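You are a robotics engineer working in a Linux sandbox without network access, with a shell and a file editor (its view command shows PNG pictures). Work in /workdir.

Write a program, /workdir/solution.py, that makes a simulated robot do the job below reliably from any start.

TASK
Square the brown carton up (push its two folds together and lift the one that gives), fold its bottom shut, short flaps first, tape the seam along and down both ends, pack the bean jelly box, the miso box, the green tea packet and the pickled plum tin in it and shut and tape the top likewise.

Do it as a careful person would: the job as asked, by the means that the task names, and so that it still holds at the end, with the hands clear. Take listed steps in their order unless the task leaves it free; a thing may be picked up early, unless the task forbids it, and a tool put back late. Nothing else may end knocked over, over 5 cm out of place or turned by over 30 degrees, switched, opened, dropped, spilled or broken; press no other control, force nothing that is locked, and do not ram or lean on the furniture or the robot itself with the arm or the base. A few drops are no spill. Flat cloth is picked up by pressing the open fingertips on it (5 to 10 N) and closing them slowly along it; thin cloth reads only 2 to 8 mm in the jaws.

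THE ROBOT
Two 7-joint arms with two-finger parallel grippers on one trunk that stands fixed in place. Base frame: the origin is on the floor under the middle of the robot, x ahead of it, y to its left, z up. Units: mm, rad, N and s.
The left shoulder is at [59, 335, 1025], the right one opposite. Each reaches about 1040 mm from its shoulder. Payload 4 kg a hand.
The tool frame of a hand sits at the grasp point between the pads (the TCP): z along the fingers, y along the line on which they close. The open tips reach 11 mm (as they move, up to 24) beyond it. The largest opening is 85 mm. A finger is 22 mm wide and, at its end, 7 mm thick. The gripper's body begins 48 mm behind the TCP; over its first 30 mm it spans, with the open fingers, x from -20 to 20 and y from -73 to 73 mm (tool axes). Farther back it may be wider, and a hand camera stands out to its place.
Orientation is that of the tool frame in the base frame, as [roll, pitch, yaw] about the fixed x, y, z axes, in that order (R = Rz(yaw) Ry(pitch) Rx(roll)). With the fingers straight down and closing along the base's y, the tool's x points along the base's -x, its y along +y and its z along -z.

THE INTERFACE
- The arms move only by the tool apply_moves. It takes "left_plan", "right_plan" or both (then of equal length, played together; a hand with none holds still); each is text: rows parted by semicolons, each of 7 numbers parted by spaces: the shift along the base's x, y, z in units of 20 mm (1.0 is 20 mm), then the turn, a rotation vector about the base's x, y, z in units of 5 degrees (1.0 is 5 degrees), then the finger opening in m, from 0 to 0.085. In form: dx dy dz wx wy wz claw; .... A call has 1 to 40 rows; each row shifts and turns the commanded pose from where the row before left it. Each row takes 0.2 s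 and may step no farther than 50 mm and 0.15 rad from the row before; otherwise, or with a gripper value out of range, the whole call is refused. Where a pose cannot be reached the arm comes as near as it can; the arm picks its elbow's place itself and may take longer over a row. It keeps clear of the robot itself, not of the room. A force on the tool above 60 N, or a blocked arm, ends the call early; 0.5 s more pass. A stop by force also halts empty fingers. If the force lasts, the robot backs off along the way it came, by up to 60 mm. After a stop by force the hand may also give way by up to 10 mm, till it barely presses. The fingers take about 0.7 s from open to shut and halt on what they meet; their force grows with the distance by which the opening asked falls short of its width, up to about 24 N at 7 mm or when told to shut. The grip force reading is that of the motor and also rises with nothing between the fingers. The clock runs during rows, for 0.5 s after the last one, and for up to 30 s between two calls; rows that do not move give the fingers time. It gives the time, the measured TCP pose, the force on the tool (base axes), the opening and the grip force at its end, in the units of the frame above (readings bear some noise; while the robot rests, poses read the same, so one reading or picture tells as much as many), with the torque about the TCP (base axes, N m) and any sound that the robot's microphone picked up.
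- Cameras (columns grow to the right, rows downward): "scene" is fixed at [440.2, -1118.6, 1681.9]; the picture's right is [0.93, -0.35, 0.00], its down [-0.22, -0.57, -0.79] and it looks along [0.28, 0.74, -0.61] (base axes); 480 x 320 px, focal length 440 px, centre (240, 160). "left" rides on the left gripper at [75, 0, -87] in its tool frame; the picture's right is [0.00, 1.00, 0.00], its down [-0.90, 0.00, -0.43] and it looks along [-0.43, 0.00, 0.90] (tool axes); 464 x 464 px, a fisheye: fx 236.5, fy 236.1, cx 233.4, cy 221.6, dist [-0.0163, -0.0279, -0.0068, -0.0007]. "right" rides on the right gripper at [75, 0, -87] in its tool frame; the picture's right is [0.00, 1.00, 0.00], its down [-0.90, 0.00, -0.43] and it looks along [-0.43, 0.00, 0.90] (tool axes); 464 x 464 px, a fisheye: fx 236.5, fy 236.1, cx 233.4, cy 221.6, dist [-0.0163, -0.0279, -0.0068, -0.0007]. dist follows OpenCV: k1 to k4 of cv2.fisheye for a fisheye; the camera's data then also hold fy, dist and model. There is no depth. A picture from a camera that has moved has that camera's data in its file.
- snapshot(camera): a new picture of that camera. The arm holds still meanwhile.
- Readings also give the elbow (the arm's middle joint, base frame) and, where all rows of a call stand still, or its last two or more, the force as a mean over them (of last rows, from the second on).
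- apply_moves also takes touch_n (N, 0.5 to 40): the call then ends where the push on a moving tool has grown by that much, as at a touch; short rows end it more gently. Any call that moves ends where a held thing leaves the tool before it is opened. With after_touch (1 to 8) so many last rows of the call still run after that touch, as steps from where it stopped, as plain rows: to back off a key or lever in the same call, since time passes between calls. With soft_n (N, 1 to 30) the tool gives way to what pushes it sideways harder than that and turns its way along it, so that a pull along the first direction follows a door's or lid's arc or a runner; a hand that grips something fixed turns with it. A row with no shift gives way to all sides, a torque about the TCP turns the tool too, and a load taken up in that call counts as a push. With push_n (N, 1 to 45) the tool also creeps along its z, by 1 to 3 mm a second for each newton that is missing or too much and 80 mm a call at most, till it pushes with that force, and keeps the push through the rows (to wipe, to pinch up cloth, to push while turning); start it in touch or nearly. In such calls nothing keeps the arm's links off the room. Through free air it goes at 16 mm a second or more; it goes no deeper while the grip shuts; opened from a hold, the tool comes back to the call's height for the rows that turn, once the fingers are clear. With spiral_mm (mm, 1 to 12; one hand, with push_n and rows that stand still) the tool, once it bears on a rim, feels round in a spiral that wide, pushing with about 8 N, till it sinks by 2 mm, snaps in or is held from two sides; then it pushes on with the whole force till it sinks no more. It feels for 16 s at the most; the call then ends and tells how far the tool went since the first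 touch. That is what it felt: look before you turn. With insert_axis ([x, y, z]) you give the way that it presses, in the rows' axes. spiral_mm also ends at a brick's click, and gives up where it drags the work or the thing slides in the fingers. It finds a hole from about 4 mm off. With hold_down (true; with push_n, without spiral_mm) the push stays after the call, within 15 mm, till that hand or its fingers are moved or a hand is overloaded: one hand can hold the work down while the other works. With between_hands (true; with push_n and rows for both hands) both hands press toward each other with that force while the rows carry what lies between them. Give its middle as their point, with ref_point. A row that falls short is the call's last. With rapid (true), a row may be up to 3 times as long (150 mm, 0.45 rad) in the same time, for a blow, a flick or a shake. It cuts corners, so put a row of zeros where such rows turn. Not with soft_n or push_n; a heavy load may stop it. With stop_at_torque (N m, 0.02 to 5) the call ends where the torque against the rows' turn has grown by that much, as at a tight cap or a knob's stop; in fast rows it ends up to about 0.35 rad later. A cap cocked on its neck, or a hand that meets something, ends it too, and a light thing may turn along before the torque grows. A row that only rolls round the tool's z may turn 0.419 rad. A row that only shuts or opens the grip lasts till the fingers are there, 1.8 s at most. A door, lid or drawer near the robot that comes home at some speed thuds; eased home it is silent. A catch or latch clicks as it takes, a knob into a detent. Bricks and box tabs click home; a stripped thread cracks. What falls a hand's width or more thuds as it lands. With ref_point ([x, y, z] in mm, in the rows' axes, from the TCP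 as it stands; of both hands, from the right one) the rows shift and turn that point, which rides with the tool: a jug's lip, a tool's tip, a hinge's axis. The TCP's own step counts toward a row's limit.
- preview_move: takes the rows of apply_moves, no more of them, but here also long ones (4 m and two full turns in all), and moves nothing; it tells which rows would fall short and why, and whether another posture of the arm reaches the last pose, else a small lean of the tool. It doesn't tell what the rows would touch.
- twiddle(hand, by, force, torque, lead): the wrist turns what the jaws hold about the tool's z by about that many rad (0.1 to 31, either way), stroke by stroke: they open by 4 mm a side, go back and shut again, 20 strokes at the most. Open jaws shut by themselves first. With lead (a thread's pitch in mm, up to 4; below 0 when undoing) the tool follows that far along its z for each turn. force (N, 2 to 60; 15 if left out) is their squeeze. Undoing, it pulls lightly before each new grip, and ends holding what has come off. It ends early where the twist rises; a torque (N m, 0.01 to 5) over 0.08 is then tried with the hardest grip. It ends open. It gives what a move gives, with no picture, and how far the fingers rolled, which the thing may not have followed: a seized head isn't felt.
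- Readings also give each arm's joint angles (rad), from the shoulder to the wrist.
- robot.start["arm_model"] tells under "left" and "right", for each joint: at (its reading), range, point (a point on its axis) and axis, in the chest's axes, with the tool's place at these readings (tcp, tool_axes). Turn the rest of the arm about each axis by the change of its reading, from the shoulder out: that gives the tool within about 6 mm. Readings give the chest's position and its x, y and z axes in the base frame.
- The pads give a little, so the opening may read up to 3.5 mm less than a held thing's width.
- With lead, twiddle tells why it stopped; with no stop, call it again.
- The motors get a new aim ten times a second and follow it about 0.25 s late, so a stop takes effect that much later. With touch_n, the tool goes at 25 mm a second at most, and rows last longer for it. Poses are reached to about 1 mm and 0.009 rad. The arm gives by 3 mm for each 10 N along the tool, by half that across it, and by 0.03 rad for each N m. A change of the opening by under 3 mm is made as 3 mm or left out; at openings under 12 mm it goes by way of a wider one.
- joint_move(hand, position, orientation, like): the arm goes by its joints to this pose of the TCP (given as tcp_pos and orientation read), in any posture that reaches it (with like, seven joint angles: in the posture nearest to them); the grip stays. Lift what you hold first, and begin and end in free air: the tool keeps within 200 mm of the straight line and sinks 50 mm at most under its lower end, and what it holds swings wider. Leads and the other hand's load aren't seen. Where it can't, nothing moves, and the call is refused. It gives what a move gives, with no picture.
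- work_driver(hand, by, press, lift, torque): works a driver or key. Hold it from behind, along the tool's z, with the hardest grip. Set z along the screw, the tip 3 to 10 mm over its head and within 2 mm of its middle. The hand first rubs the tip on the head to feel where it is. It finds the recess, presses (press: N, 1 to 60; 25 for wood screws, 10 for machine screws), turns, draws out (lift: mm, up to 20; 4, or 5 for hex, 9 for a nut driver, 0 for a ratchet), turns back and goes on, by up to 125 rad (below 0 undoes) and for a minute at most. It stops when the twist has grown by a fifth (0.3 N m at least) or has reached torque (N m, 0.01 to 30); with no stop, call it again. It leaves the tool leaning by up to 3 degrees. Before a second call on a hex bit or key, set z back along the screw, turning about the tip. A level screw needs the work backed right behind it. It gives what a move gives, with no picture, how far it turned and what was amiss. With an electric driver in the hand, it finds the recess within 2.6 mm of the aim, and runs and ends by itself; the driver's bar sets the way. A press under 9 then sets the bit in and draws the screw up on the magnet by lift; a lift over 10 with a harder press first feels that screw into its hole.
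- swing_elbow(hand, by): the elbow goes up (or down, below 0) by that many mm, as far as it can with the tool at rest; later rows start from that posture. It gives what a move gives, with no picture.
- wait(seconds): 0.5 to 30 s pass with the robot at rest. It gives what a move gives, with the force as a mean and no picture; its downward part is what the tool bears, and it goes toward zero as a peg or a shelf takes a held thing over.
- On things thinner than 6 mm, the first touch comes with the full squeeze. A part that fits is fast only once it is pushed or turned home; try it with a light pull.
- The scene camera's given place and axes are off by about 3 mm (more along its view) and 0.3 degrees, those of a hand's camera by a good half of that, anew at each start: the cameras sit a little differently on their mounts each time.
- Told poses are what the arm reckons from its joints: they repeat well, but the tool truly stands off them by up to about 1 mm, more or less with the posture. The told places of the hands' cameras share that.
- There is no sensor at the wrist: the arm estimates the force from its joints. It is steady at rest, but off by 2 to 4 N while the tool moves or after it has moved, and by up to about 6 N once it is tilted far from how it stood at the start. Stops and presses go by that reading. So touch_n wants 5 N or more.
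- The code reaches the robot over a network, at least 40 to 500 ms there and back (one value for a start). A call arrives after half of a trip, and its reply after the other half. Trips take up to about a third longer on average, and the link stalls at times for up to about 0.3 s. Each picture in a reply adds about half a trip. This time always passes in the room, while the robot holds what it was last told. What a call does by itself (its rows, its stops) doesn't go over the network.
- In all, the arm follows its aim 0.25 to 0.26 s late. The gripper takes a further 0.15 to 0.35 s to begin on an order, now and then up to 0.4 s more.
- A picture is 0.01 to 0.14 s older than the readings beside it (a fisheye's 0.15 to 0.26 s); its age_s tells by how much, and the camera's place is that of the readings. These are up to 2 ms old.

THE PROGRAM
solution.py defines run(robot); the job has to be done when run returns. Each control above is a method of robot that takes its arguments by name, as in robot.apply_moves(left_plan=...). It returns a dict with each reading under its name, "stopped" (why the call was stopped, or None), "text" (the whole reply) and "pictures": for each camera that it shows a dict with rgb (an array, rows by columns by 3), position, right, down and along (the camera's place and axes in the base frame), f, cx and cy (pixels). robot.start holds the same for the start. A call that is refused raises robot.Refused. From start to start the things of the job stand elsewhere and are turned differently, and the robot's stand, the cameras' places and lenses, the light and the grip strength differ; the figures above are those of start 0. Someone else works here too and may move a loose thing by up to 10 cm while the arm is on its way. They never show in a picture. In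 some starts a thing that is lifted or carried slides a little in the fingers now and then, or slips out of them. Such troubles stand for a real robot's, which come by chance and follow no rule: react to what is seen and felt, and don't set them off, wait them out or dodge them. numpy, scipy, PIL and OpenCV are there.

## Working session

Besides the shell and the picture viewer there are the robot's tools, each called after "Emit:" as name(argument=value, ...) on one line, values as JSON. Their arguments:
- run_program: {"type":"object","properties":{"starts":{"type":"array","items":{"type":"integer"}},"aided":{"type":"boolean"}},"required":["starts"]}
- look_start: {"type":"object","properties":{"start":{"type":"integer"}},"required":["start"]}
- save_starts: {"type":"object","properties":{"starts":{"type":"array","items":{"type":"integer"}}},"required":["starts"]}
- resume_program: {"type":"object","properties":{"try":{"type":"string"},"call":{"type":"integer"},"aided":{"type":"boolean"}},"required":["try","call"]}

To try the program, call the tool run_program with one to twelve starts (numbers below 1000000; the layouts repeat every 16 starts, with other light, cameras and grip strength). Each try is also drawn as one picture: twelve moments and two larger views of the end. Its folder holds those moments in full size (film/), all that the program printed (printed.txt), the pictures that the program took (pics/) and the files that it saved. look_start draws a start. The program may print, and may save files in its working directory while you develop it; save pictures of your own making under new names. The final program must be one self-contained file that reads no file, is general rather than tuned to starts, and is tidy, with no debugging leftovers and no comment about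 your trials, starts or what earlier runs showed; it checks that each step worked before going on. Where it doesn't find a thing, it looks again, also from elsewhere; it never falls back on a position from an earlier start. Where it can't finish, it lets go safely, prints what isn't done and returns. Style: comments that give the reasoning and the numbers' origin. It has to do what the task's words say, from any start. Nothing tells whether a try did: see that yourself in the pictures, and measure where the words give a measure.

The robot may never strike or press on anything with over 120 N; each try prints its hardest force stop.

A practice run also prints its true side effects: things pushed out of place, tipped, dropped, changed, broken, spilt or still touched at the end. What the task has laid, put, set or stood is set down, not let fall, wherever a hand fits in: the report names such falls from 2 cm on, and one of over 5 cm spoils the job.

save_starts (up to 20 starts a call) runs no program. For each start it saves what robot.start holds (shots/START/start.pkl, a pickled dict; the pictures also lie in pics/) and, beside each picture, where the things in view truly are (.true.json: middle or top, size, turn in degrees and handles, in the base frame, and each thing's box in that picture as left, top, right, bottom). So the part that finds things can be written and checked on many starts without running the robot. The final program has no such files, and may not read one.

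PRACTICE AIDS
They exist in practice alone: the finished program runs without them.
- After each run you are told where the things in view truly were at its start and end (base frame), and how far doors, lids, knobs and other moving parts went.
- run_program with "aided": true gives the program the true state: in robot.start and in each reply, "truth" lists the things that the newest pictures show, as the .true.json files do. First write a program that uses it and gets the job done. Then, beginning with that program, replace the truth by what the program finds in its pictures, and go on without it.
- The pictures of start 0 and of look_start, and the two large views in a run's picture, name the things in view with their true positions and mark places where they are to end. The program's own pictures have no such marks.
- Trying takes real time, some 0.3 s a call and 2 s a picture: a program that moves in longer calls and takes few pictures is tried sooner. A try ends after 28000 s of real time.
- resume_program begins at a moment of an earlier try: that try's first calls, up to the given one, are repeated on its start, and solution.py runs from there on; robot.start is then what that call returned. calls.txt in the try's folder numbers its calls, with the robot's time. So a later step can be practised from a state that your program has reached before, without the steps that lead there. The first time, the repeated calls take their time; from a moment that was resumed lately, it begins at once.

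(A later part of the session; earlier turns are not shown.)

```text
truly, at the start (base frame, mm): brown carton middle [674.0, -137.0, 742.0], turned -85.0 degrees; bean jelly box middle [731.0, 135.0, 758.0], turned -89.0 degrees; brown carton inside top [629.0, -141.0, 818.0], turned -85.0 degrees; miso box middle [652.0, 174.0, 764.0], turned -89.0 degrees; green tea packet middle [570.0, 172.0, 762.0], turned -89.0 degrees; pickled plum tin middle [611.0, 77.0, 765.0], turned -89.0 degrees; brown carton back bottom flap middle [598.0, -295.0, 751.0], turned to 0.0 degrees (shut 90.0, open 0.0); brown carton front bottom flap middle [585.0, -145.0, 742.0], turned to 0.0 degrees (shut 90.0, open 0.0); brown carton left bottom flap middle [586.0, -110.0, 748.0], turned to 0.0 degrees (shut 90.0, open 0.0); brown carton right bottom flap middle [605.0, -329.0, 744.0], turned to -0.0 degrees (shut 90.0, open 0.0); brown carton back wall middle [687.0, -287.0, 751.0], turned to 178.0 degrees (shut 90.0, open 0.0); brown carton left wall middle [671.0, -103.0, 748.0], turned to 2.0 degrees (shut 90.0, open 0.0); brown carton right wall middle [690.0, -322.0, 744.0], turned to 2.0 degrees (shut 90.0, open 0.0); green tray middle [649.0, 134.0, 747.0], turned -89.0 degrees; brown carton back top flap middle [775.0, -279.0, 751.0], turned to 0.0 degrees (shut 90.0, open 0.0); brown carton front top flap middle [762.0, -130.0, 742.0], turned to 0.0 degrees (shut 90.0, open 0.0)
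truly, at the end (base frame, mm): brown carton middle [553.0, -203.0, 792.0], turned 131.0 degrees; red tape gun middle [704.0, -471.0, 769.0], turned -21.0 degrees; brown carton left wall middle [683.0, -234.0, 792.0], turned to 88.2 degrees (shut 90.0, open 0.0); brown carton right top flap middle [561.0, -94.0, 839.0], turned to 90.0 degrees (shut 90.0, open 0.0); brown carton left top flap middle [657.0, -207.0, 839.0], turned to 90.0 degrees (shut 90.0, open 0.0); brown carton right wall middle [536.0, -66.0, 792.0], turned to 88.2 degrees (shut 90.0, open 0.0); brown carton front top flap middle [582.0, -178.0, 843.0], turned to 90.2 degrees (shut 90.0, open 0.0); brown carton back top flap middle [637.0, -123.0, 843.0], turned to 90.3 degrees (shut 90.0, open 0.0); green tray middle [649.0, 134.0, 747.0], turned -89.0 degrees; brown carton back wall middle [665.0, -98.0, 792.0], turned to 91.8 degrees (shut 90.0, open 0.0); yellow t-shirt middle [885.0, -708.0, 772.0], its own corners (two of the hem, then the upper outer ends) [[879.0, -629.0, 741.0], [888.0, -702.0, 741.0], [786.0, -757.0, 741.0], [961.0, -654.0, 741.0]], the middle of its top edge [861.0, -792.0, 745.0], 20% lying open
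truly, parts that move: brown carton back bottom flap turns from 90 (shut) to 0 (open) degrees: 0 at the start, 0 to 90.3 on the way, 90 at the end; brown carton front bottom flap turns from 90 (shut) to 0 (open) degrees: 0 at the start, 0 to 90.3 on the way, 90 at the end; brown carton left bottom flap turns from 90 (shut) to 0 (open) degrees: 0 at the start, 0 to 117.3 on the way, 89.7 at the end; brown carton right bottom flap turns from 90 (shut) to 0 (open) degrees: -0 at the start, -0 to 114.8 on the way, 89.7 at the end; brown carton back wall turns from 90 (shut) to 0 (open) degrees: 178 at the start, 45 to 178 on the way, 91.8 at the end; brown carton left wall turns from 90 (shut) to 0 (open) degrees: 2 at the start, 2 to 135 on the way, 88.2 at the end; brown carton right wall turns from 90 (shut) to 0 (open) degrees: 2 at the start, 2 to 135 on the way, 88.2 at the end; brown carton back top flap turns from 90 (shut) to 0 (open) degrees: 0 at the start, -1.1 to 90.5 on the way, 90.3 at the end

start 506: the program ran to its end; ended at 1039 s after 443 calls; force stops 0; side effects: none; picture: runs/072_start506/film.png
truly, at the start (base frame, mm): brown carton middle [541.0, 355.0, 742.0], turned -28.0 degrees; bean jelly box middle [436.0, 598.0, 758.0], turned -46.0 degrees; brown carton inside top [520.0, 316.0, 818.0], turned -28.0 degrees; miso box middle [352.0, 573.0, 764.0], turned -46.0 degrees; green tea packet middle [293.0, 516.0, 762.0], turned -46.0 degrees; pickled plum tin middle [388.0, 473.0, 765.0], turned -46.0 degrees; brown carton left top flap middle [549.0, 447.0, 748.0], turned to 0.0 degrees (shut 90.0, open 0.0); green tray middle [377.0, 541.0, 747.0], turned -46.0 degrees; brown carton front top flap middle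 [582.0, 434.0, 742.0], turned to 0.0 degrees (shut 90.0, open 0.0); tea towel middle [504.0, 763.0, 757.0], its own corners [[440.0, 880.0, 741.0], [486.0, 794.0, 741.0], [492.0, 620.0, 741.0], [617.0, 796.0, 741.0]], 30% lying open; brown carton left wall middle [509.0, 372.0, 748.0], turned to 2.0 degrees (shut 90.0, open 0.0); brown carton left bottom flap middle [470.0, 296.0, 748.0], turned to 0.0 degrees (shut 90.0, open 0.0); brown carton front bottom flap middle [499.0, 277.0, 742.0], turned to 0.0 degrees (shut 90.0, open 0.0); brown carton back top flap middle [715.0, 364.0, 751.0], turned to 0.0 degrees (shut 90.0, open 0.0); brown carton back wall middle [673.0, 285.0, 751.0], turned to 178.0 degrees (shut 90.0, open 0.0); brown carton back bottom flap middle [632.0, 207.0, 751.0], turned to 0.0 degrees (shut 90.0, open 0.0)
truly, at the end (base frame, mm): brown carton middle [573.0, 155.0, 792.0], turned 153.0 degrees; red tape gun middle [855.0, 143.0, 769.0], turned 60.0 degrees; brown carton left wall middle [705.0, 173.0, 792.0], turned to 87.9 degrees (shut 90.0, open 0.0); brown carton left top flap middle [671.0, 190.0, 839.0], turned to 90.0 degrees (shut 90.0, open 0.0); brown carton front top flap middle [590.0, 189.0, 843.0], turned to 90.2 degrees (shut 90.0, open 0.0); brown carton right top flap middle [541.0, 260.0, 839.0], turned to 90.0 degrees (shut 90.0, open 0.0); brown carton back top flap middle [621.0, 260.0, 843.0], turned to 90.3 degrees (shut 90.0, open 0.0); brown carton right wall middle [506.0, 276.0, 792.0], turned to 87.9 degrees (shut 90.0, open 0.0); green tray middle [377.0, 541.0, 747.0], turned -46.0 degrees; brown carton back wall middle [639.0, 294.0, 792.0], turned to 92.1 degrees (shut 90.0, open 0.0); yellow t-shirt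 middle [1162.0, 90.0, 772.0], its own corners (two of the hem, then the upper outer ends) [[1102.0, 142.0, 741.0], [1159.0, 97.0, 741.0], [1126.0, -14.0, 741.0], [1177.0, 182.0, 741.0]], the middle of its top edge [1204.0, 14.0, 745.0], 20% lying open; tea towel middle [504.0, 763.0, 757.0], its own corners [[440.0, 880.0, 741.0], [486.0, 794.0, 741.0], [492.0, 620.0, 741.0], [617.0, 796.0, 741.0]], 30% lying open
truly, parts that move: brown carton left top flap turns from 90 (shut) to 0 (open) degrees: 0 at the start, -0.6 to 102.6 on the way, 90 at the end; brown carton front top flap turns from 90 (shut) to 0 (open) degrees: 0 at the start, -1.1 to 90.5 on the way, 90.2 at the end; brown carton left wall turns from 90 (shut) to 0 (open) degrees: 2 at the start, 2 to 135 on the way, 87.9 at the end; brown carton left bottom flap turns from 90 (shut) to 0 (open) degrees: 0 at the start, 0 to 116 on the way, 89.7 at the end; brown carton front bottom flap turns from 90 (shut) to 0 (open) degrees: 0 at the start, 0 to 90.5 on the way, 90 at the end; brown carton back top flap turns from 90 (shut) to 0 (open) degrees: 0 at the start, -0.3 to 90.3 on the way, 90.3 at the end; brown carton back wall turns from 90 (shut) to 0 (open) degrees: 178 at the start, 45 to 178 on the way, 92.1 at the end; brown carton back bottom flap turns from 90 (shut) to 0 (open) degrees: 0 at the start, 0 to 90.3 on the way, 90 at the end

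start 507: the program ran to its end; ended at 849 s after 299 calls; force stops 0; side effects: none; picture: runs/072_start507/film.png
truly, at the start (base frame, mm): bean jelly box middle [482.0, 620.0, 758.0], turned -47.0 degrees; brown carton inside top [604.0, 382.0, 818.0], turned -53.0 degrees; miso box middle [397.0, 596.0, 764.0], turned -47.0 degrees; green tea packet middle [337.0, 540.0, 762.0], turned -47.0 degrees; pickled plum tin middle [431.0, 496.0, 765.0], turned -47.0 degrees; green tray middle [422.0, 564.0, 747.0], turned -47.0 degrees; brown carton left wall middle [619.0, 437.0, 748.0], turned to 2.0 degrees (shut 90.0, open 0.0); brown carton left bottom flap middle [551.0, 386.0, 748.0], turned to 0.0 degrees (shut 90.0, open 0.0); brown carton left top flap middle [687.0, 488.0, 748.0], turned to 0.0 degrees (shut 90.0, open 0.0); tea towel middle [539.0, 798.0, 757.0], its own corners [[476.0, 915.0, 741.0], [522.0, 830.0, 741.0], [527.0, 655.0, 741.0], [652.0, 831.0, 741.0]], 30% lying open; brown carton front bottom flap middle [569.0, 355.0, 742.0], turned to 0.0 degrees (shut 90.0, open 0.0); brown carton front top flap middle [711.0, 462.0, 742.0], turned to 0.0 degrees (shut 90.0, open 0.0)
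truly, at the end (base frame, mm): brown carton middle [566.0, 246.0, 866.0], turned -20.0 degrees; bean jelly box middle [482.0, 620.0, 758.0], turned -47.0 degrees; brown carton inside top [593.0, 319.0, 910.0], turned -20.0 degrees; miso box middle [397.0, 596.0, 764.0], turned -47.0 degrees; green tea packet middle [337.0, 540.0, 762.0], turned -47.0 degrees; brown carton back bottom flap middle [629.0, 397.0, 953.0], turned to -12.7 degrees (shut 90.0, open 0.0); brown carton left bottom flap middle [524.0, 343.0, 925.0], turned to 70.6 degrees (shut 90.0, open 0.0); brown carton front bottom flap middle [566.0, 247.0, 955.0], turned to -0.1 degrees (shut 90.0, open 0.0); brown carton right bottom flap middle [668.0, 292.0, 927.0], turned to 67.2 degrees (shut 90.0, open 0.0); brown carton back wall middle [626.0, 388.0, 865.0], turned to 92.6 degrees (shut 90.0, open 0.0); brown carton left wall middle [491.0, 356.0, 866.0], turned to 87.4 degrees (shut 90.0, open 0.0); brown carton right wall middle [701.0, 278.0, 866.0], turned to 87.4 degrees (shut 90.0, open 0.0); red tape gun middle [901.0, 146.0, 769.0], turned 34.0 degrees; brown carton back top flap middle [628.0, 395.0, 777.0], turned to -13.1 degrees (shut 90.0, open 0.0); brown carton left top flap middle [491.0, 355.0, 781.0], turned to 1.1 degrees (shut 90.0, open 0.0); brown carton front top flap middle [566.0, 246.0, 778.0], turned to 1.0 degrees (shut 90.0, open 0.0)
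truly, parts that move: brown carton left wall turns from 90 (shut) to 0 (open) degrees: 2 at the start, 2 to 135 on the way, 87.4 at the end; brown carton left bottom flap turns from 90 (shut) to 0 (open) degrees: 0 at the start, 0 to 118.3 on the way, 70.6 at the end; brown carton left top flap turns from 90 (shut) to 0 (open) degrees: 0 at the start, 0 to 14.6 on the way, 1.1 at the end; brown carton front bottom flap turns from 90 (shut) to 0 (open) degrees: 0 at the start, -0.7 to 1.4 on the way, -0.1 at the end; brown carton front top flap turns from 90 (shut) to 0 (open) degrees: 0 at the start, -1.4 to 1.7 on the way, 1 at the end; brown carton back bottom flap turns from 90 (shut) to 0 (open) degrees: 0 at the start, -26.1 to 5.2 on the way, -12.7 at the end; brown carton right bottom flap turns from 90 (shut) to 0 (open) degrees: -0 at the start, -0.1 to 114 on the way, 67.2 at the end; brown carton back wall turns from 90 (shut) to 0 (open) degrees: 178 at the start, 45 to 178 on the way, 92.6 at the end

start 508: the program ran to its end; ended at 242 s after 71 calls; force stops 0; side effects: none; picture: runs/072_start508/film.png
truly, at the start (base frame, mm): bean jelly box middle [600.0, -434.0, 758.0], turned -138.0 degrees; brown carton inside top [362.0, -600.0, 818.0], turned -161.0 degrees; miso box middle [578.0, -349.0, 764.0], turned -138.0 degrees; green tea packet middle [523.0, -288.0, 762.0], turned -138.0 degrees; pickled plum tin middle [477.0, -380.0, 765.0], turned -138.0 degrees; brown carton left wall middle [410.0, -630.0, 748.0], turned to 2.0 degrees (shut 90.0, open 0.0); brown carton left bottom flap middle [382.0, -550.0, 748.0], turned to 0.0 degrees (shut 90.0, open 0.0); brown carton left top flap middle [438.0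, -710.0, 748.0], turned to 0.0 degrees (shut 90.0, open 0.0); brown carton front bottom flap middle [347.0, -558.0, 742.0], turned to 0.0 degrees (shut 90.0, open 0.0); brown carton front top flap middle [406.0, -726.0, 742.0], turned to 0.0 degrees (shut 90.0, open 0.0); green tray middle [545.0, -373.0, 747.0], turned -138.0 degrees; brown carton back wall middle [235.0, -691.0, 751.0], turned to 178.0 degrees (shut 90.0, open 0.0); brown carton back bottom flap middle [206.0, -607.0, 751.0], turned to 0.0 degrees (shut 90.0, open 0.0); brown carton back top flap middle [264.0, -775.0, 751.0], turned to 0.0 degrees (shut 90.0, open 0.0); tea towel middle [763.0, -504.0, 757.0], its own corners [[880.0, -440.0, 741.0], [794.0, -486.0, 741.0], [620.0, -492.0, 741.0], [796.0, -617.0, 741.0]], 30% lying open; brown carton right bottom flap middle [174.0, -622.0, 744.0], turned to -0.0 degrees (shut 90.0, open 0.0)
truly, at the end (base frame, mm): bean jelly box middle [627.0, -420.0, 758.0], turned -143.0 degrees; brown carton inside top [344.0, -405.0, 818.0], turned -143.0 degrees; miso box middle [612.0, -333.0, 764.0], turned -143.0 degrees; green tea packet middle [562.0, -268.0, 762.0], turned -143.0 degrees; pickled plum tin middle [509.0, -357.0, 765.0], turned -143.0 degrees; brown carton front top flap middle [425.0, -511.0, 742.0], turned to -0.0 degrees (shut 90.0, open 0.0); brown carton left top flap middle [450.0, -486.0, 748.0], turned to 0.2 degrees (shut 90.0, open 0.0); brown carton back top flap middle [305.0, -601.0, 751.0], turned to 0.5 degrees (shut 90.0, open 0.0); brown carton left wall middle [399.0, -419.0, 748.0], turned to 2.0 degrees (shut 90.0, open 0.0); brown carton back wall middle [251.0, -531.0, 751.0], turned to 178.0 degrees (shut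 90.0, open 0.0); brown carton left bottom flap middle [347.0, -351.0, 748.0], turned to 0.3 degrees (shut 90.0, open 0.0); brown carton front bottom flap middle [317.0, -369.0, 742.0], turned to 0.1 degrees (shut 90.0, open 0.0); brown carton back bottom flap middle [198.0, -460.0, 751.0], turned to 0.4 degrees (shut 90.0, open 0.0); green tray middle [578.0, -354.0, 747.0], turned -143.0 degrees; tea towel middle [763.0, -504.0, 757.0], its own corners [[880.0, -440.0, 741.0], [794.0, -486.0, 741.0], [620.0, -492.0, 741.0], [796.0, -617.0, 741.0]], 30% lying open; carton leaflet middle [638.0, -943.0, 873.0], turned -145.0 degrees
truly, parts that move: brown carton left wall turns from 90 (shut) to 0 (open) degrees: 2 at the start, 2 to 2 on the way, 2 at the end; brown carton left bottom flap turns from 90 (shut) to 0 (open) degrees: 0 at the start, 0 to 0.4 on the way, 0.3 at the end; brown carton left top flap turns from 90 (shut) to 0 (open) degrees: 0 at the start, 0 to 0.2 on the way, 0.2 at the end; brown carton front bottom flap turns from 90 (shut) to 0 (open) degrees: 0 at the start, -0.1 to 0.1 on the way, 0.1 at the end; brown carton front top flap turns from 90 (shut) to 0 (open) degrees: 0 at the start, 0 to 0 on the way, -0 at the end; brown carton back wall turns from 90 (shut) to 0 (open) degrees: 178 at the start, 178 to 178 on the way, 178 at the end; brown carton back bottom flap turns from 90 (shut) to 0 (open) degrees: 0 at the start, 0 to 0.4 on the way, 0.4 at the end; brown carton back top flap turns from 90 (shut) to 0 (open) degrees: 0 at the start, 0 to 0.5 on the way, 0.5 at the end

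start 509: the program ran to its end; ended at 810 s after 309 calls; force stops 0; side effects: none; picture: runs/072_start509/film.png
truly, at the start (base frame, mm): brown carton middle [626.0, 336.0, 742.0], turned -45.0 degrees; bean jelly box middle [489.0, 560.0, 758.0], turned -45.0 degrees; brown carton inside top [594.0, 304.0, 818.0], turned -45.0 degrees; miso box middle [406.0, 533.0, 764.0], turned -45.0 degrees; green tea packet middle [348.0, 475.0, 762.0], turned -45.0 degrees; pickled plum tin middle [443.0, 434.0, 765.0], turned -45.0 degrees; green tray middle [431.0, 502.0, 747.0], turned -45.0 degrees; tea towel middle [539.0, 727.0, 757.0], its own corners [[476.0, 845.0, 741.0], [522.0, 759.0, 741.0], [527.0, 585.0, 741.0], [652.0, 761.0, 741.0]], 30% lying open; brown carton left top flap middle [661.0, 421.0, 748.0], turned to 0.0 degrees (shut 90.0, open 0.0); brown carton left wall middle [601.0, 361.0, 748.0], turned to 2.0 degrees (shut 90.0, open 0.0); brown carton left bottom flap middle [541.0, 301.0, 748.0], turned to 0.0 degrees (shut 90.0, open 0.0); brown carton front top flap middle [689.0, 399.0, 742.0], turned to 0.0 degrees (shut 90.0, open 0.0); brown carton front bottom flap middle [563.0, 273.0, 742.0], turned to 0.0 degrees (shut 90.0, open 0.0)
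truly, at the end (base frame, mm): brown carton middle [604.0, 196.0, 866.0], turned 10.0 degrees; green tea packet middle [348.0, 475.0, 762.0], turned -45.0 degrees; brown carton back bottom flap middle [584.0, 348.0, 955.0], turned to 0.8 degrees (shut 90.0, open 0.0); brown carton front bottom flap middle [603.0, 206.0, 954.0], turned to 15.4 degrees (shut 90.0, open 0.0); brown carton left bottom flap middle [522.0, 258.0, 915.0], turned to 87.7 degrees (shut 90.0, open 0.0); brown carton right bottom flap middle [668.0, 287.0, 925.0], turned to 71.3 degrees (shut 90.0, open 0.0); brown carton left wall middle [484.0, 253.0, 866.0], turned to 87.5 degrees (shut 90.0, open 0.0); brown carton back wall middle [584.0, 349.0, 866.0], turned to 92.5 degrees (shut 90.0, open 0.0); red tape gun middle [921.0, 90.0, 769.0], turned 41.0 degrees; brown carton right wall middle [704.0, 292.0, 866.0], turned to 87.5 degrees (shut 90.0, open 0.0); brown carton back top flap middle [584.0, 348.0, 778.0], turned to 0.3 degrees (shut 90.0, open 0.0); brown carton front top flap middle [604.0, 197.0, 778.0], turned to 0.5 degrees (shut 90.0, open 0.0); brown carton right top flap middle [704.0, 292.0, 782.0], turned to 0.0 degrees (shut 90.0, open 0.0); green tray middle [431.0, 502.0, 747.0], turned -45.0 degrees; yellow t-shirt middle [1198.0, 55.0, 772.0], its own corners (two of the hem, then the upper outer ends) [[1137.0, 106.0, 741.0], [1195.0, 62.0, 741.0], [1162.0, -50.0, 741.0], [1212.0, 147.0, 741.0]], the middle of its top edge [1240.0, -22.0, 745.0], 20% lying open
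truly, parts that move: brown carton left top flap turns from 90 (shut) to 0 (open) degrees: 0 at the start, 0 to 0 on the way, -0 at the end; brown carton left wall turns from 90 (shut) to 0 (open) degrees: 2 at the start, 2 to 135 on the way, 87.5 at the end; brown carton left bottom flap turns from 90 (shut) to 0 (open) degrees: 0 at the start, 0 to 118 on the way, 87.7 at the end; brown carton front top flap turns from 90 (shut) to 0 (open) degrees: 0 at the start, -8.2 to 1.2 on the way, 0.5 at the end; brown carton front bottom flap turns from 90 (shut) to 0 (open) degrees: 0 at the start, -0.1 to 36.3 on the way, 15.4 at the end; brown carton right bottom flap turns from 90 (shut) to 0 (open) degrees: -0 at the start, -0.2 to 114.6 on the way, 71.3 at the end; brown carton back bottom flap turns from 90 (shut) to 0 (open) degrees: 0 at the start, -0.4 to 7.5 on the way, 0.8 at the end; brown carton back wall turns from 90 (shut) to 0 (open) degrees: 178 at the start, 45 to 178 on the way, 92.5 at the end

start 511: the program ran to its end; ended at 1098 s after 465 calls; force stops 0; side effects: none; picture: runs/072_start511/film.png
truly, at the start (base frame, mm): bean jelly box middle [735.0, 138.0, 758.0], turned -90.0 degrees; brown carton inside top [667.0, -130.0, 818.0], turned -96.0 degrees; miso box middle [657.0, 179.0, 764.0], turned -90.0 degrees; green tea packet middle [575.0, 179.0, 762.0], turned -90.0 degrees; pickled plum tin middle [613.0, 83.0, 765.0], turned -90.0 degrees; green tray middle [653.0, 139.0, 747.0], turned -90.0 degrees; brown carton back bottom flap middle [608.0, -275.0, 751.0], turned to 0.0 degrees (shut 90.0, open 0.0); brown carton right bottom flap middle [608.0, -310.0, 744.0], turned to -0.0 degrees (shut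 90.0, open 0.0); brown carton front bottom flap middle [623.0, -125.0, 742.0], turned to 0.0 degrees (shut 90.0, open 0.0); brown carton back wall middle [696.0, -283.0, 751.0], turned to 178.0 degrees (shut 90.0, open 0.0); brown carton right wall middle [693.0, -318.0, 744.0], turned to 2.0 degrees (shut 90.0, open 0.0); brown carton left bottom flap middle [630.0, -91.0, 748.0], turned to 0.0 degrees (shut 90.0, open 0.0); brown carton left wall middle [714.0, -99.0, 748.0], turned to 2.0 degrees (shut 90.0, open 0.0); brown carton back top flap middle [785.0, -292.0, 751.0], turned to 0.0 degrees (shut 90.0, open 0.0); brown carton right top flap middle [777.0, -327.0, 744.0], turned to -0.0 degrees (shut 90.0, open 0.0); red tape gun middle [714.0, -490.0, 769.0], turned 0.0 degrees
truly, at the end (base frame, mm): brown carton middle [560.0, -196.0, 792.0], turned 133.0 degrees; red tape gun middle [713.0, -491.0, 769.0], turned 1.0 degrees; brown carton right top flap middle [564.0, -87.0, 839.0], turned to 89.9 degrees (shut 90.0, open 0.0); brown carton right wall middle [537.0, -60.0, 792.0], turned to 87.9 degrees (shut 90.0, open 0.0); brown carton left wall middle [691.0, -223.0, 792.0], turned to 87.9 degrees (shut 90.0, open 0.0); green tray middle [653.0, 139.0, 747.0], turned -90.0 degrees; brown carton back top flap middle [640.0, -113.0, 843.0], turned to 90.2 degrees (shut 90.0, open 0.0); brown carton left top flap middle [663.0, -196.0, 839.0], turned to 89.9 degrees (shut 90.0, open 0.0); yellow t-shirt middle [885.0, -708.0, 772.0], its own corners (two of the hem, then the upper outer ends) [[879.0, -629.0, 741.0], [888.0, -702.0, 741.0], [786.0, -757.0, 741.0], [961.0, -654.0, 741.0]], the middle of its top edge [861.0, -792.0, 745.0], 20% lying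 open; brown carton back wall middle [668.0, -87.0, 792.0], turned to 92.1 degrees (shut 90.0, open 0.0); brown carton front top flap middle [587.0, -170.0, 843.0], turned to 90.2 degrees (shut 90.0, open 0.0)
truly, parts that move: brown carton back bottom flap turns from 90 (shut) to 0 (open) degrees: 0 at the start, -0.3 to 90.5 on the way, 90 at the end; brown carton right bottom flap turns from 90 (shut) to 0 (open) degrees: -0 at the start, -0.1 to 116 on the way, 89.7 at the end; brown carton front bottom flap turns from 90 (shut) to 0 (open) degrees: 0 at the start, -0.4 to 90.4 on the way, 90 at the end; brown carton back wall turns from 90 (shut) to 0 (open) degrees: 178 at the start, 45 to 178 on the way, 92.1 at the end; brown carton right wall turns from 90 (shut) to 0 (open) degrees: 2 at the start, 2 to 135 on the way, 87.9 at the end; brown carton left bottom flap turns from 90 (shut) to 0 (open) degrees: 0 at the start, 0 to 116.9 on the way, 89.7 at the end; brown carton left wall turns from 90 (shut) to 0 (open) degrees: 2 at the start, 2 to 135 on the way, 87.9 at the end; brown carton back top flap turns from 90 (shut) to 0 (open) degrees: 0 at the start, -1.4 to 90.5 on the way, 90.2 at the end
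```

```bash
cd /workdir; for s in 501 502 508; do echo "#### $s"; sed -E 's/[0-9.>-]*>[0-9.>-]*//g' runs/072_start$s/log.txt | cut -c1-230 | grep -v "^PRINT Not" | head -70; done
```

```text
#### 501
== 0 find the things  call 0  t=0
 plan look =1.00 1.00 0s ['l az141 ln17']
 plan look =1.00 1.00 0s ['r az-164 ln15']
room [503.7 496.3 740. ] -1.0 {'left': array([0.1, 0.1], dtype=float32), 'right': array([0. , 0.1], dtype=float32)}
   survey tray err [-4  1  0] -1deg tilt 0
   survey green tea packet err [-4 -2  0] -0deg tilt 0
== 1 choose where to work  call 4  t=5
   spot [ 612.9 -125.7  740. ] -45.0
== 2 square the carton  call 4  t=5
 PLAN FAIL square the carton ['', '', '']
      why: 0.19 l let go29 link3 s1 ; 0.21 l ease raise20[-0.1  1.4 -0.9  0.9  0.1  1.1  3. ] ; 0.25 l reach start0
      why: -0.31 l crack9 [-7  3  8] s29 ; 0.50 l ease raise20[-0.1  1.2 -0.8  1.5  0.3  0.1  2.6] ; 0.92 r raise16 [ 7 21 18] s20
      why: 0.05 l crack9 [  7  40 -45] s35 ; 0.08 l ease raise20[-0.1  1.4 -0.7  0.9 -0.1  1.2  3. ] ; 0.18 l reach start0
 plan slide the carton =0.87  3s ['r az-167 ln24']
   10    48 hover     R e[0 0 0] F[ 1  1 -1] g80  
   see_carton carton call 12 moved 0mm 0deg err [-5  1  0] 0deg skew 2.0/2.0 0.66/88/33.3
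   13    52 down      R e[0 0 0] F[1 2 1] g80  
   14    57 push      R e[0 0 1] F[0 2 0] g80  
   see_carton carton call 17 moved 10mm 3deg err [-4  1 -1] 0deg skew 2.0/2.0 0.59/76/24.3
 plan square the carton =1.00 1.00 10s ['l az154 ln55', 'r az-84 ln41']
   28    95 hover     L e[0 0 0] F[ 0 -1  1] g0 R e[0 0 0] F[1 1 0] g36  
   31   100 down      L e[0 1 0] F[0 1 2] g0 R e[0 0 0] F[2 1 0] g36  
   32   102 low       L e[0 0 0] F[0 0 1] g0 R e[0 0 0] F[2 0 0] g36  
   33   104 squeeze   L e[1 3 3] F[0 5 6] g0 R e[ 0 -6  0] F[ 3 -7 -1] g37  
   34   112 crack     L e[2 5 5] F[-1 10  8] g0 R e[ 0 -3  0] F[ 0 -5 -1] g37  
   35   119 raise     L e[ 8 16 14] F[-1 -1  2] g0 R e[ -9 -58 -11] F[ 0 -1  0] g36  stopped in row 32 (right hand): the arm was blocked (hand on something outside)
FAILED 2 square the carton call 35 Stopped('a move was stopped: stopped in row 32 (right hand): the arm was blocked (hand on something outside); the commanded pose is now the measured one') 
PRINT As I went to square the carton: a move was stopped: stopped in row 32 (right hand): the arm was blocked (hand on something outside); the commanded pose is now the measured one.
== 2 square the carton  call 37  t=138 AGAIN
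 plan square the carton =1.00 1.00 3s ['l az152 ln54', 'r az-77 ln41']
   see_carton carton call 41 moved 45mm 6deg err [0 1 0] 0deg skew 2.0/2.0 0.64/64/8.1
 PLAN FAIL square the carton ['', '', '']
      why: -2.67 l crack9 [-7 -3 19] s29
      why: -2.66 l crack9 [ 7  3 19] s29 ; -0.03 l ease crack12[ 0.1  1.  -0.7  2.3 -0.5 -1.  -3.1]
      why: -2.65 l crack9 [ 7  3 19] s29 ; -0.79 l ease beyond35[-0.4  0.6 -1.   2.4 -0.3 -0.5 -3.4] ; 0.71 l reach let go30
FAILED 2 square the carton call 44 NoWay("the hands can't get at both folds") 
PRINT As I went to square the carton: the hands can't get at both folds.
== 2 square the carton  call 44  t=168 AGAIN
 PLAN FAIL square the carton ['', '', '']
      why: -2.66 l crack10 [ 7  3 19] s29 ; 0.42 l ease start0[ 1.1  0.5  0.5  2.2 -0.4 -0.1  2.7] ; 0.54 l reach let go29
      why: -2.67 l crack10 [ 7  3 19] s29 ; 0.59 l ease start0[ 1.1  0.6  0.7  2.1  0.1 -0.2  2.1]
      why: -2.66 l crack9 [ 7  3 19] s29 ; 0.25 l ease start0[ 1.   0.5  0.4  2.1 -0.6 -0.1  2.9] ; 0.33 l reach let go29
FAILED 2 square the carton call 45 NoWay("the hands can't get at both folds") 
PRINT As I went to square the carton: the hands can't get at both folds.
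== 2 square the carton  call 45  t=179 AGAIN
 PLAN FAIL square the carton ['', '', '']
      why: -2.65 l crack10 [-7 -3 19] s29 ; 0.37 l reach let go30
      why: -2.64 l crack10 [-7 -3 19] s29 ; 0.59 l ease leave50[ 0.2  0.4 -0.5  2.1 -1.  -0.2  0.2]
      why: -2.63 l crack10 [ 7  3 19] s29 ; 0.46 l ease start0[ 1.1  0.7  0.4  2.3 -0.8 -0.7  2.8] ; 0.46 l reach let go31
FAILED 2 square the carton call 46 NoWay("the hands can't get at both folds") 
PRINT As I went to square the carton: the hands can't get at both folds.
== END call 46 t=187 {'rip': 0, 'snap': 0}
#### 502
== 0 find the things  call 0  t=0
 plan look =1.00 1.00 2s ['l az-164 ln12']
 plan look =1.00 1.00 1s ['r az-164 ln15']
room [490. 485. 740.] 0.0 {'left': array([0.1, 0.2], dtype=float32), 'right': array([0.1, 0.2], dtype=float32)}
   survey tray err [-3  4  0] 0deg tilt 0
== 1 choose where to work  call 4  t=6
   spot [ 610. -135.  740.] -45.0
== 2 square the carton  call 4  t=6
 plan square the carton =0.76   34s ['l az88 ln44', 'r az-100 ln41']
   14    56 hover     L e[0 0 0] F[ 2  1 -2] g0 R e[0 0 0] F[ 0 -2 -1] g36  
 plan square the carton =0.70    37s ['l az88 ln45', 'r az-100 ln41']
      why: 0.70 l raise20 [ -7 -55 -63] s29 ; 0.85 l reach start0
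   21    96 hover     L e[0 0 0] F[ 1  0 -2] g0 R e[0 0 0] F[ 0 -1  2] g36  
      unconvincing miso box call 23 0.66/22/2.3 err [ 1 18  0] -0deg tilt 0
   24   106 down      L e[0 0 0] F[2 0 0] g0 R e[0 0 1] F[ 0 -1 -1] g36  
   25   107 low       L e[ 0  0 -1] F[ 2  1 -1] g0 R e[0 0 0] F[-1  0  1] g36  
   26   110 squeeze   L e[ 5 12  0] F[ 4 11  1] g0 R e[ -1 -10   1] F[ -4 -13   0] g38  
   27   118 crack     L e[ 6 16 -3] F[ 5 15 -2] g0 R e[  0 -12   3] F[ -3 -12   2] g38  
 plan square the carton =0.71  29s ['l az90 ln43', 'r az-100 ln41']
   38   162 hover     L e[0 0 0] F[3 1 0] g0 R e[0 0 0] F[ 1 -1 -1] g36  
      unconvincing miso box call 40 0.68/15/1.9 err [ 0 19  0] 2deg tilt 0
   see_carton carton call 40 moved 2mm 0deg err [ 4  0 -3] 0deg skew 2.0/3.9 0.59/38/2.7
   41   169 down      L e[0 0 0] F[ 1  0 -1] g0 R e[0 0 0] F[ 0 -1  0] g36  
   42   170 low       L e[0 0 1] F[ 2  0 -2] g0 R e[0 0 0] F[0 0 0] g36  
   43   172 squeeze   L e[ 4 12  0] F[ 4 13  0] g0 R e[ -1 -11   0] F[ -6 -14   0] g38  
   44   180 crack     L e[ 2  5 -1] F[ 3  4 -1] g0 R e[ 0 -4  0] F[-2 -4 -1] g36  
   46   188 raise     L e[ 9 22  3] F[ 7 25  3] g0 R e[  3 -27  16] F[-10 -37  24] g45  stopped in row 3 (right hand): the held thing left the tool
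   47   190 let go    L e[-1  0  0] F[ 3  1 -3] g0 R e[1 1 0] F[-1  0  1] g35  
   48   194 beyond    L e[-1 -1  0] F[ 2  2 -3] g0 R e[ 4 -1  9] F[ 0 -6  9] g50  
   51   215 back      L e[0 0 0] F[ 3  2 -3] g0 R e[0 1 0] F[-2  0  0] g37  stopped in row 13 (right hand): the held thing left the tool
   see_carton carton call 54 moved 91mm 0deg err [ 0  1 -2] 0deg skew 2.0/3.0 0.63/121/34.8
 PLAN FAIL square the carton ['', '', '']
      why: -2.62 l squeeze6 [-7  3 19] s29 ; 0.78 l ease raise22[ 0.2  0.9 -0.1  1.6  1.7 -0.2 -2. ]
      why: -2.67 l crack10 [-7 -3 19] s29 ; 0.65 l ease start0[ 0.4  0.7  0.1  1.9  0.8 -0.2 -1.1]
      why: -2.66 l crack10 [ 7  3 19] s29 ; 0.92 l ease start0[ 0.5  0.7  0.3  1.8  1.5 -0.3  1.3]
 plan slide the carton =0.96 0.96 2s ['r az169 ln19']
   61   249 hover     R e[0 0 0] F[ 0 -1  0] g80  
   64   252 down      R e[0 0 0] F[ 0 -2  1] g80  
   65   255 push      R e[ 0 -1  0] F[2 0 0] g80  
   see_carton carton call 68 moved 8mm 3deg err [-1 -1 -2] 0deg skew 2.0/3.1 0.69/76/16.8
 PLAN FAIL square the carton ['', '', '']
      why: -2.62 l crack10 [ 7  3 19] s29 ; -0.08 l ease crack9[-0.2  1.  -0.6  1.7  3.1 -0.1  0.2]
      why: -2.63 l crack10 [-7 -3 19] s29 ; 0.49 l ease raise22[ 0.4  0.9 -0.1  1.7  1.7 -0.1 -2. ]
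      why: -2.62 l crack10 [-7 -3 19] s29 ; 0.47 l ease raise22[ 0.2  0.9 -0.2  1.7  1.6 -0.1 -1.8]
 plan slide the carton =1.00 1.00 1s ['r az166 ln12']
   73   277 hover     R e[0 0 0] F[ 0 -1  0] g80  
   76   281 down      R e[0 0 0] F[ 1 -2  2] g80  
   77   284 push      R e[-1  0  0] F[ 1 -1  0] g80  
   see_carton carton call 80 moved 4mm 2deg err [-3 -5 -4] 0deg skew 2.0/4.2 0.64/57/13.3
 PLAN FAIL square the carton ['', '', '']
      why: -2.62 l crack10 [-7 -3 19] s29 ; 0.57 l ease crack15[ 0.3  0.9 -0.   1.7  1.8 -0.2 -2. ]
      why: -2.63 l crack10 [ 7  3 19] s29 ; -0.29 l ease crack12[-0.4  1.2 -0.8  1.6  3.2 -0.2  0.2]
      why: -2.63 l crack10 [ 7  3 19] s29 ; 0.28 l ease crack9[-0.3  1.1 -0.7  1.6  2.9 -0.2  0.4]
 plan slide the carton =1.00 1.00 1s ['r az172 ln10']
      unconvincing tray call 84 0.41/15/1.2 err [ -8 -42   0] -1deg tilt 0
   see_carton carton call 84 moved 1mm 0deg err [-2 -5 -4] 0deg skew 2.0/4.2 0.41/15/1.2
   85   306 hover     R e[0 0 0] F[1 0 1] g80  
      unconvincing tray call 87 0.69/19/1.7 err [-2 -3  0] -1deg tilt 0
      unconvincing bean jelly box call 87 0.63/7/0.1 err [ 9 10  0] -15deg tilt 0
   see_carton carton call 87 moved 0mm 0deg err [-3 -4 -4] 0deg skew 2.0/4.2 0.63/7/0.1
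   88   308 down      R e[0 1 1] F[ 1 -1  0] g80  
   89   312 push      R e[0 1 0] F[2 0 0] g80  
      unconvincing tray call 92 0.31/7/3.4 err [-63  14   0] -0deg tilt 0
   see_carton carton call 92 moved 4mm 2deg err [-3 -6 -5] 1deg skew 2.0/4.9 0.72/51/16.5
 PLAN FAIL square the carton ['', '', '']
      why: -2.63 l crack9 [ 7  3 19] s29 ; -0.78 l ease crack9[-0.3  0.9 -0.6  2.2  3.4  0.4 -0.2]
      why: -2.64 l crack10 [ 7  3 19] s29 ; 0.18 l ease start0[ 0.3  0.4 -0.   2.2  1.5 -0.1  1.3]
      why: -2.62 l low5 [ 7 -3 19] s29 ; -1.07 l ease let go30[-0.5  0.6 -0.8  2.3  3.5  0.1 -0.4]
FAILED 2 square the carton call 93 NoWay("the hands can't get at both folds") 
PRINT As I went to square the carton: the hands can't get at both folds.
#### 508
== 0 find the things  call 0  t=0
 plan look =1.00  1.00 2s ['l az102 ln37']
 plan look =1.00 1.00 1s ['r az52 ln4']
room [678.2 -40.1 740. ] -46.0 {'left': array([0.2, 0.2], dtype=float32), 'right': array([0.1, 0.1], dtype=float32)}
   survey tray err [3 4 0] -0deg tilt 0
   survey bean jelly box err [2 3 0] 4deg tilt 0
== 1 choose where to work  call 4  t=8
   spot [ 358.  -557.9  740. ] -18.0
== 2 square the carton  call 4  t=8
 PLAN FAIL square the carton ['-37.19', '-40.09', 'reach']
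      why: -5.33 l crack8 [-7 -3 19] s0 ; -1.86 l ease raise20[ 0.9  1.8  0.8 -0.3 -1.7  0.7  0.3] ; -1.43 l reach raise25
      why: -5.03 l crack13 [-7 -3 19] s0 ; -3.37 l ease crack10[ 1.   1.9  0.2 -0.5 -0.8  0.8  0.1] ; -1.10 l reach crack12
      why: left reach 0 ; right reach 352
 plan slide the carton =1.00 1.00 2s ['r az-59 ln0']
   16    53 hover     R e[0 0 0] F[0 1 1] g81  
   19    57 down      R e[0 0 0] F[0 0 2] g81  
   20    63 push      R e[-1  0  1] F[ 2 -1  2] g80  
 plan square the carton =0.94  12s ['l az80 ln45', 'r az-142 ln41']
      unconvincing tape gun call 33 0.63/16/0.3 err [ 7 -1  0] -0deg tilt 0
      unconvincing pickled plum tin call 33 0.41/23/2.3 err [ 0 -2  0] 0deg tilt 0
   34   103 hover     L e[ 0  0 -1] F[-1  0  0] g0 R e[1 0 0] F[1 1 3] g36  
      unconvincing tape gun call 36 0.68/11/0.0 (no truth)
      unconvincing miso box call 36 0.91/10/0.7 err [ 1 -3  0] -0deg tilt 0
      unconvincing green tea packet call 36 0.61/14/2.3 err [-75 -53   0] 0deg tilt 0
   37   110 down      L e[1 0 0] F[-1  1  1] g0 R e[0 0 0] F[0 1 2] g36  
   38   111 low       L e[1 0 0] F[-2  0  0] g0 R e[0 0 0] F[0 1 2] g36  
   39   113 squeeze   L e[13  8  0] F[10  8  0] g0 R e[-6 -5  1] F[-11  -9   0] g39  
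   40   121 crack     L e[3 0 7] F[0 4 5] g0 R e[-2 -2  1] F[-4 -3  1] g38  
   41   129 raise     L e[26  6 23] F[-1  2 -2] g0 R e[-14 -15   0] F[1 0 2] g36  stopped in row 33 (left hand): the arm was blocked (hand on something outside)
FAILED 2 square the carton call 41 Stopped('a move was stopped: stopped in row 33 (left hand): the arm was blocked (hand on something outside); the commanded pose is now the measured one') 
PRINT As I went to square the carton: a move was stopped: stopped in row 33 (left hand): the arm was blocked (hand on something outside); the commanded pose is now the measured one.
== 2 square the carton  call 44  t=153 AGAIN
 plan square the carton =0.89  17s ['l az78 ln45', 'r az-144 ln41']
      unconvincing tape gun call 48 0.68/16/0.3 (no truth)
      unconvincing tray call 48 0.43/8/3.3 err [-7 -2  0] 1deg tilt 0
      unconvincing pickled plum tin call 48 0.41/24/2.0 err [-1 -2  0] -0deg tilt 0
   see_carton carton call 48 moved 105mm 0deg err [1 0 0] 0deg skew 2.0/2.0 0.41/24/2.0
 PLAN FAIL square the carton ['', '', '']
      why: -2.62 l raise21 [  7  40 -45] s36 ; 0.06 l ease start0[ 1.   1.2  0.5  0.4 -0.7  1.  -3. ] ; 0.33 l reach start0
      why: -2.66 l crack10 [-7 -3 19] s29 ; 0.91 r ease leave50[-2.4  1.2 -1.8  1.7 -2.7 -1.5 -0.3]
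      why: -2.63 l crack10 [-7 -3 19] s29 ; 0.24 l reach start0 ; 0.96 r ease leave50[-2.4  1.2 -1.9  1.8 -2.7 -1.4 -0.4]
 plan slide the carton =1.00 1.00 0s ['r az127 ln0']
   55   187 hover     R e[0 0 0] F[-1  1  2] g80  
 plan slide the carton =1.00 1.00 1s ['r az-52 ln0']
   61   196 hover     R e[0 0 0] F[1 1 2] g80  
      unconvincing bean jelly box call 63 0.44/22/6.2 err [-1 -1  0] 0deg tilt 0
   64   201 down      R e[0 1 0] F[1 1 2] g80  
   65   204 push      R e[0 1 0] F[0 1 1] g80  
 PLAN FAIL square the carton ['', '', '']
      why: -2.65 l crack10 [-7 -3 19] s29 ; 0.63 l ease raise22[ 0.6  1.3 -0.8  1.2  0.6  0.2 -0.5] ; 0.98 r ease leave50[-2.5  1.3 -1.9  1.8 -2.7 -1.5 -0.4]
      why: -2.64 l crack10 [ 7  3 19] s29 ; 0.60 l ease start0[ 1.2  0.9  0.4  1.1 -0.8  0.7 -2.8] ; 0.96 r ease leave50[-2.5  1.3 -1.9  1.7 -2.7 -1.6 -0.3]
      why: -2.62 l crack10 [ 7  3 19] s29 ; 0.49 l ease start0[ 1.1  1.   0.4  1.1 -0.7  0.7 -2.8]
FAILED 2 square the carton call 69 NoWay("the hands can't get at both folds") 
PRINT As I went to square the carton: the hands can't get at both folds.
== 2 square the carton  call 69  t=219 AGAIN
 PLAN FAIL square the carton ['', '', '']
      why: -2.65 l crack10 [ 7  3 19] s29 ; 0.67 l ease leave50[ 1.   0.8  0.2  1.2 -0.9  0.7 -2.7] ; 0.97 r reach beyond39
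      why: -2.65 l crack10 [ 7  3 19] s29 ; 0.35 l ease leave50[ 1.2  0.7  0.3  1.2 -0.7  0.7 -2.9] ; 0.81 r ease leave50[-2.5  1.2 -1.8  1.7 -2.7 -1.6 -0.2]
      why: -2.67 l crack10 [-7 -3 19] s29 ; 0.04 l ease hover3[ 0.9  1.  -0.2  1.4  0.5  0.  -0.6] ; 0.88 r ease leave50[-2.3  1.3 -1.9  1.8 -2.7 -1.6 -0.5]
FAILED 2 square the carton call 70 NoWay("the hands can't get at both folds") 
PRINT As I went to square the carton: the hands can't get at both folds.
== 2 square the carton  call 70  t=230 AGAIN
 PLAN FAIL square the carton ['', '', '']
      why: -2.62 l low5 [-7  3 19] s29
      why: -2.65 l crack10 [-7 -3 19] s29 ; 0.61 l ease raise22[ 0.7  1.3 -0.7  1.2  0.7  0.2 -0.6] ; 0.86 r ease leave50[-2.5  1.3 -1.8  1.7 -2.7 -1.6 -0.3]
      why: -2.66 l crack10 [ 7  3 19] s29 ; 0.65 l ease raise19[ 0.7  1.1 -0.3  1.3 -0.9  0.2 -2.4] ; 0.87 r ease leave50[-2.5  1.2 -1.9  1.9 -2.7 -1.4 -0.4]
FAILED 2 square the carton call 71 NoWay("the hands can't get at both folds") 
PRINT As I went to square the carton: the hands can't get at both folds.
== END call 71 t=242 {'rip': 0, 'snap': 0}
```

```bash
cd /workdir; cat dev/multi.py; ls runs/072_start501 | tr '\n' ' '; grep -n -A12 "== 2 square" runs/072_start496/log.txt | cut -c1-150 | head -30; for s in 499 500 504 505 506 507 509 511; do echo $s; grep -E "plan square|squeeze|crack|raise " runs/072_start$s/log.txt | sed -E 's/[0-9.>-]*>[0-9.>-]*//g' | grep -v why | cut -c1-130; done
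```

```text
import sys,glob,pickle,cv2,numpy as np
# dev/multi.py RUN_START:n,n RUN_START:n ... [scale] [cols]
a=[x for x in sys.argv[1:] if ':' in x]; o=[float(x) for x in sys.argv[1:] if ':' not in x]+[None,None]; sc=o[0] or 1; cols=int(o[1] or 4); ims=[]
for x in a:
    r,ns=x.split(':'); rr=r.split('_'); d=glob.glob('/workdir/runs/%03d_*%s'%(int(rr[0]),'start'+rr[1] if rr[1:] else ''))[0]
    for n in ns.split(','):
        s=pickle.load(open(d+'/shot%03d.pkl'%int(n),'rb')); im=cv2.resize(cv2.imdecode(s['jpg'],1)[...,::-1],None,fx=sc,fy=sc,interpolation=cv2.INTER_AREA if sc<1 else cv2.INTER_CUBIC).copy(); cv2.putText(im,'%s:%s%s'%(r,n,s['cam'][0]),(3,14),0,.5,(0,255,255)); ims.append(im)
h=max(i.shape[0] for i in ims); w=max(i.shape[1] for i in ims); ims=[np.pad(i,((0,h-i.shape[0]),(0,w-i.shape[1]),(0,0))) for i in ims]; cols=min(cols,len(ims)); ims+=[ims[0]*0]*(-len(ims)%cols)
cv2.imwrite('/workdir/tmp/m.png',np.vstack([np.hstack(ims[k:k+cols]) for k in range(0,len(ims),cols)]))
calls.txt film film.png log.txt pics printed.txt shot003.pkl shot004.pkl shot008.pkl shot009.pkl shot011.pkl shot012.pkl shot016.pkl shot017.pkl shot026.pkl shot027.pkl shot029.pkl shot030.pkl shot040.pkl shot041.pkl solution.py state00.pkl state01.pkl state02.pkl state51.pkl state52.pkl state53.pkl state54.pkl state99.pkl 7:== 2 square the carton  call 4  t=7
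8- plan square the carton =0.84 0.15>0.44>0.44>0.57>0.84 16s ['l az101 ln36', 'r az-108 ln41']
9-   14    48 hover     L e[0 0 0] F[0 0 0] g0 R e[0 0 0] F[-2 -1  2] g36  
10-      unconvincing tape gun call 16 0.61/9/0.5 err [-18  -3   0] 1deg tilt 0
11-      unconvincing bean jelly box call 16 0.72/26/2.3 err [-1  5  0] 1deg tilt 0
12-      unconvincing miso box call 16 0.00/0/0.0 err [-62 -89   0] -56deg tilt 0
13-      unconvincing pickled plum tin call 16 0.00/0/0.0 err [-15 -29   0] 0deg tilt 0
14-   17    53 down      L e[0 0 0] F[-2  0  0] g0 R e[0 0 0] F[ 0 -1  1] g36  
15-   18    54 low       L e[0 0 0] F[-1  0  1] g0 R e[0 0 0] F[-1 -1  2] g36  
16-   19    57 squeeze   L e[ 5 13  0] F[ 4 12  0] g0 R e[ -2 -10  -1] F[ -9 -14   2] g38  
17-   20    64 crack     L e[ 2  6 -2] F[2 5 0] g0 R e[ 0 -4  0] F[-3 -6  0] g37  
18-   21    71 raise     L e[1 0 1] F[1 2 0] g0 R e[ 2  0 14] F[-2 -1 19] g40  
19-   22    74 let go    L e[0 0 1] F[0 0 0] g0 R e[ 2  0 14] F[-3 -1 19] g40  
499
 plan square the carton =1.00 1.00 4s ['l az97 ln49', 'r az-128 ln41']
   34   101 squeeze   L e[12  9 -1] F[ 6 12 -1] g0 R e[-5 -7  2] F[ -8 -11  -1] g38  
   35   108 crack     L e[ 6  5 -3] F[ 5  6 -5] g0 R e[-2 -2  1] F[-4 -5  1] g36  
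   36   116 raise     L e[2 2 1] F[ 4  3 -6] g0 R e[ 1  0 13] F[-1 -1 30] g41  
500
 plan square the carton =1.00 1.00 6s ['l az106 ln39', 'r az-94 ln41']
   17    48 squeeze   L e[ 3 12  0] F[ 0 12  1] g0 R e[  0 -10   0] F[ -2 -12   1] g39  
   18    55 crack     L e[ 0  5 -2] F[1 6 0] g0 R e[ 0 -4  1] F[-2 -5  0] g38  
   19    63 raise     L e[-1  1  0] F[-1  3 -2] g0 R e[ 3  2 15] F[ 2  0 19] g40  
504
 plan square the carton =0.37    39s ['l az96 ln55', 'r az-141 ln41']
   36   134 squeeze   L e[13 10  0] F[10  9  2] g0 R e[-5 -7  1] F[-10  -9  -1] g39  
   37   142 crack     L e[ 6  6 -1] F[8 5 1] g0 R e[-2 -2  1] F[-3 -4  1] g37  
   38   150 raise     L e[0 2 1] F[ 5  1 -2] g0 R e[ 0  1 13] F[-4  1 28] g44  
505
 plan square the carton =0.86  24s ['l az93 ln37', 'r az-113 ln45']
   20    68 squeeze   L e[ 2 11  0] F[-2 14  3] g0 R e[  0 -13   0] F[ -2 -12   1] g38  
   21    76 crack     L e[ 1  5 -2] F[0 6 0] g0 R e[ 0 -4  1] F[-1 -6  4] g38  
   22    83 raise     L e[ 0 -1 -1] F[1 0 1] g0 R e[ 2  2 15] F[ 1 -2 24] g40  
506
 plan square the carton =0.70    110s ['l az137 ln40', 'r az-95 ln66']
   18    67 squeeze   L e[-8  3 -1] F[-16   8   4] g0 R e[ 13 -12   2] F[16 -6  2] g37  
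   19    75 crack     L e[-3  1 -2] F[-6  3 -3] g0 R e[ 5 -3  3] F[ 7 -3  3] g36  
   20    82 raise     L e[ 0  0 -1] F[ 0  2 -1] g0 R e[ 0  2 14] F[ 0 -4 13] g37  
507
 plan square the carton =0.77  43s ['l az123 ln33', 'r az-105 ln55']
   17    64 squeeze   L e[-4  9  1] F[-11  11   3] g0 R e[  9 -12   0] F[  8 -11  -2] g38  
   18    72 crack     L e[-2  3 -1] F[-6  4  1] g0 R e[ 3 -4  2] F[ 1 -5  1] g36  
   19    79 raise     L e[0 0 0] F[-3  2 -3] g0 R e[ 1  3 15] F[-1 -2 11] g37  
509
 plan square the carton =0.73  57s ['l az135 ln34', 'r az-103 ln59']
   16    58 squeeze   L e[-5  7  1] F[-10  11   5] g0 R e[ 10 -12   2] F[  5 -11   1] g38  
   17    66 crack     L e[-2  3 -1] F[-2  3  0] g0 R e[ 4 -3  2] F[ 2 -6 -2] g37  
   18    73 raise     L e[0 0 0] F[ 2  0 -1] g0 R e[ 0  5 15] F[-4 -4 10] g37  
511
 plan square the carton =0.99 0.99 6s ['l az110 ln39', 'r az-98 ln41']
   20    57 squeeze   L e[ 3 12  0] F[-1 14  3] g0 R e[ -1 -12   0] F[  0 -14   2] g38  
   21    65 crack     L e[ 0  5 -2] F[ 0  6 -2] g0 R e[ 0 -4  1] F[ 1 -6  3] g37  
   22    72 raise     L e[0 1 0] F[-2  1 -4] g0 R e[ 1  3 15] F[-4 -3 22] g40  
```

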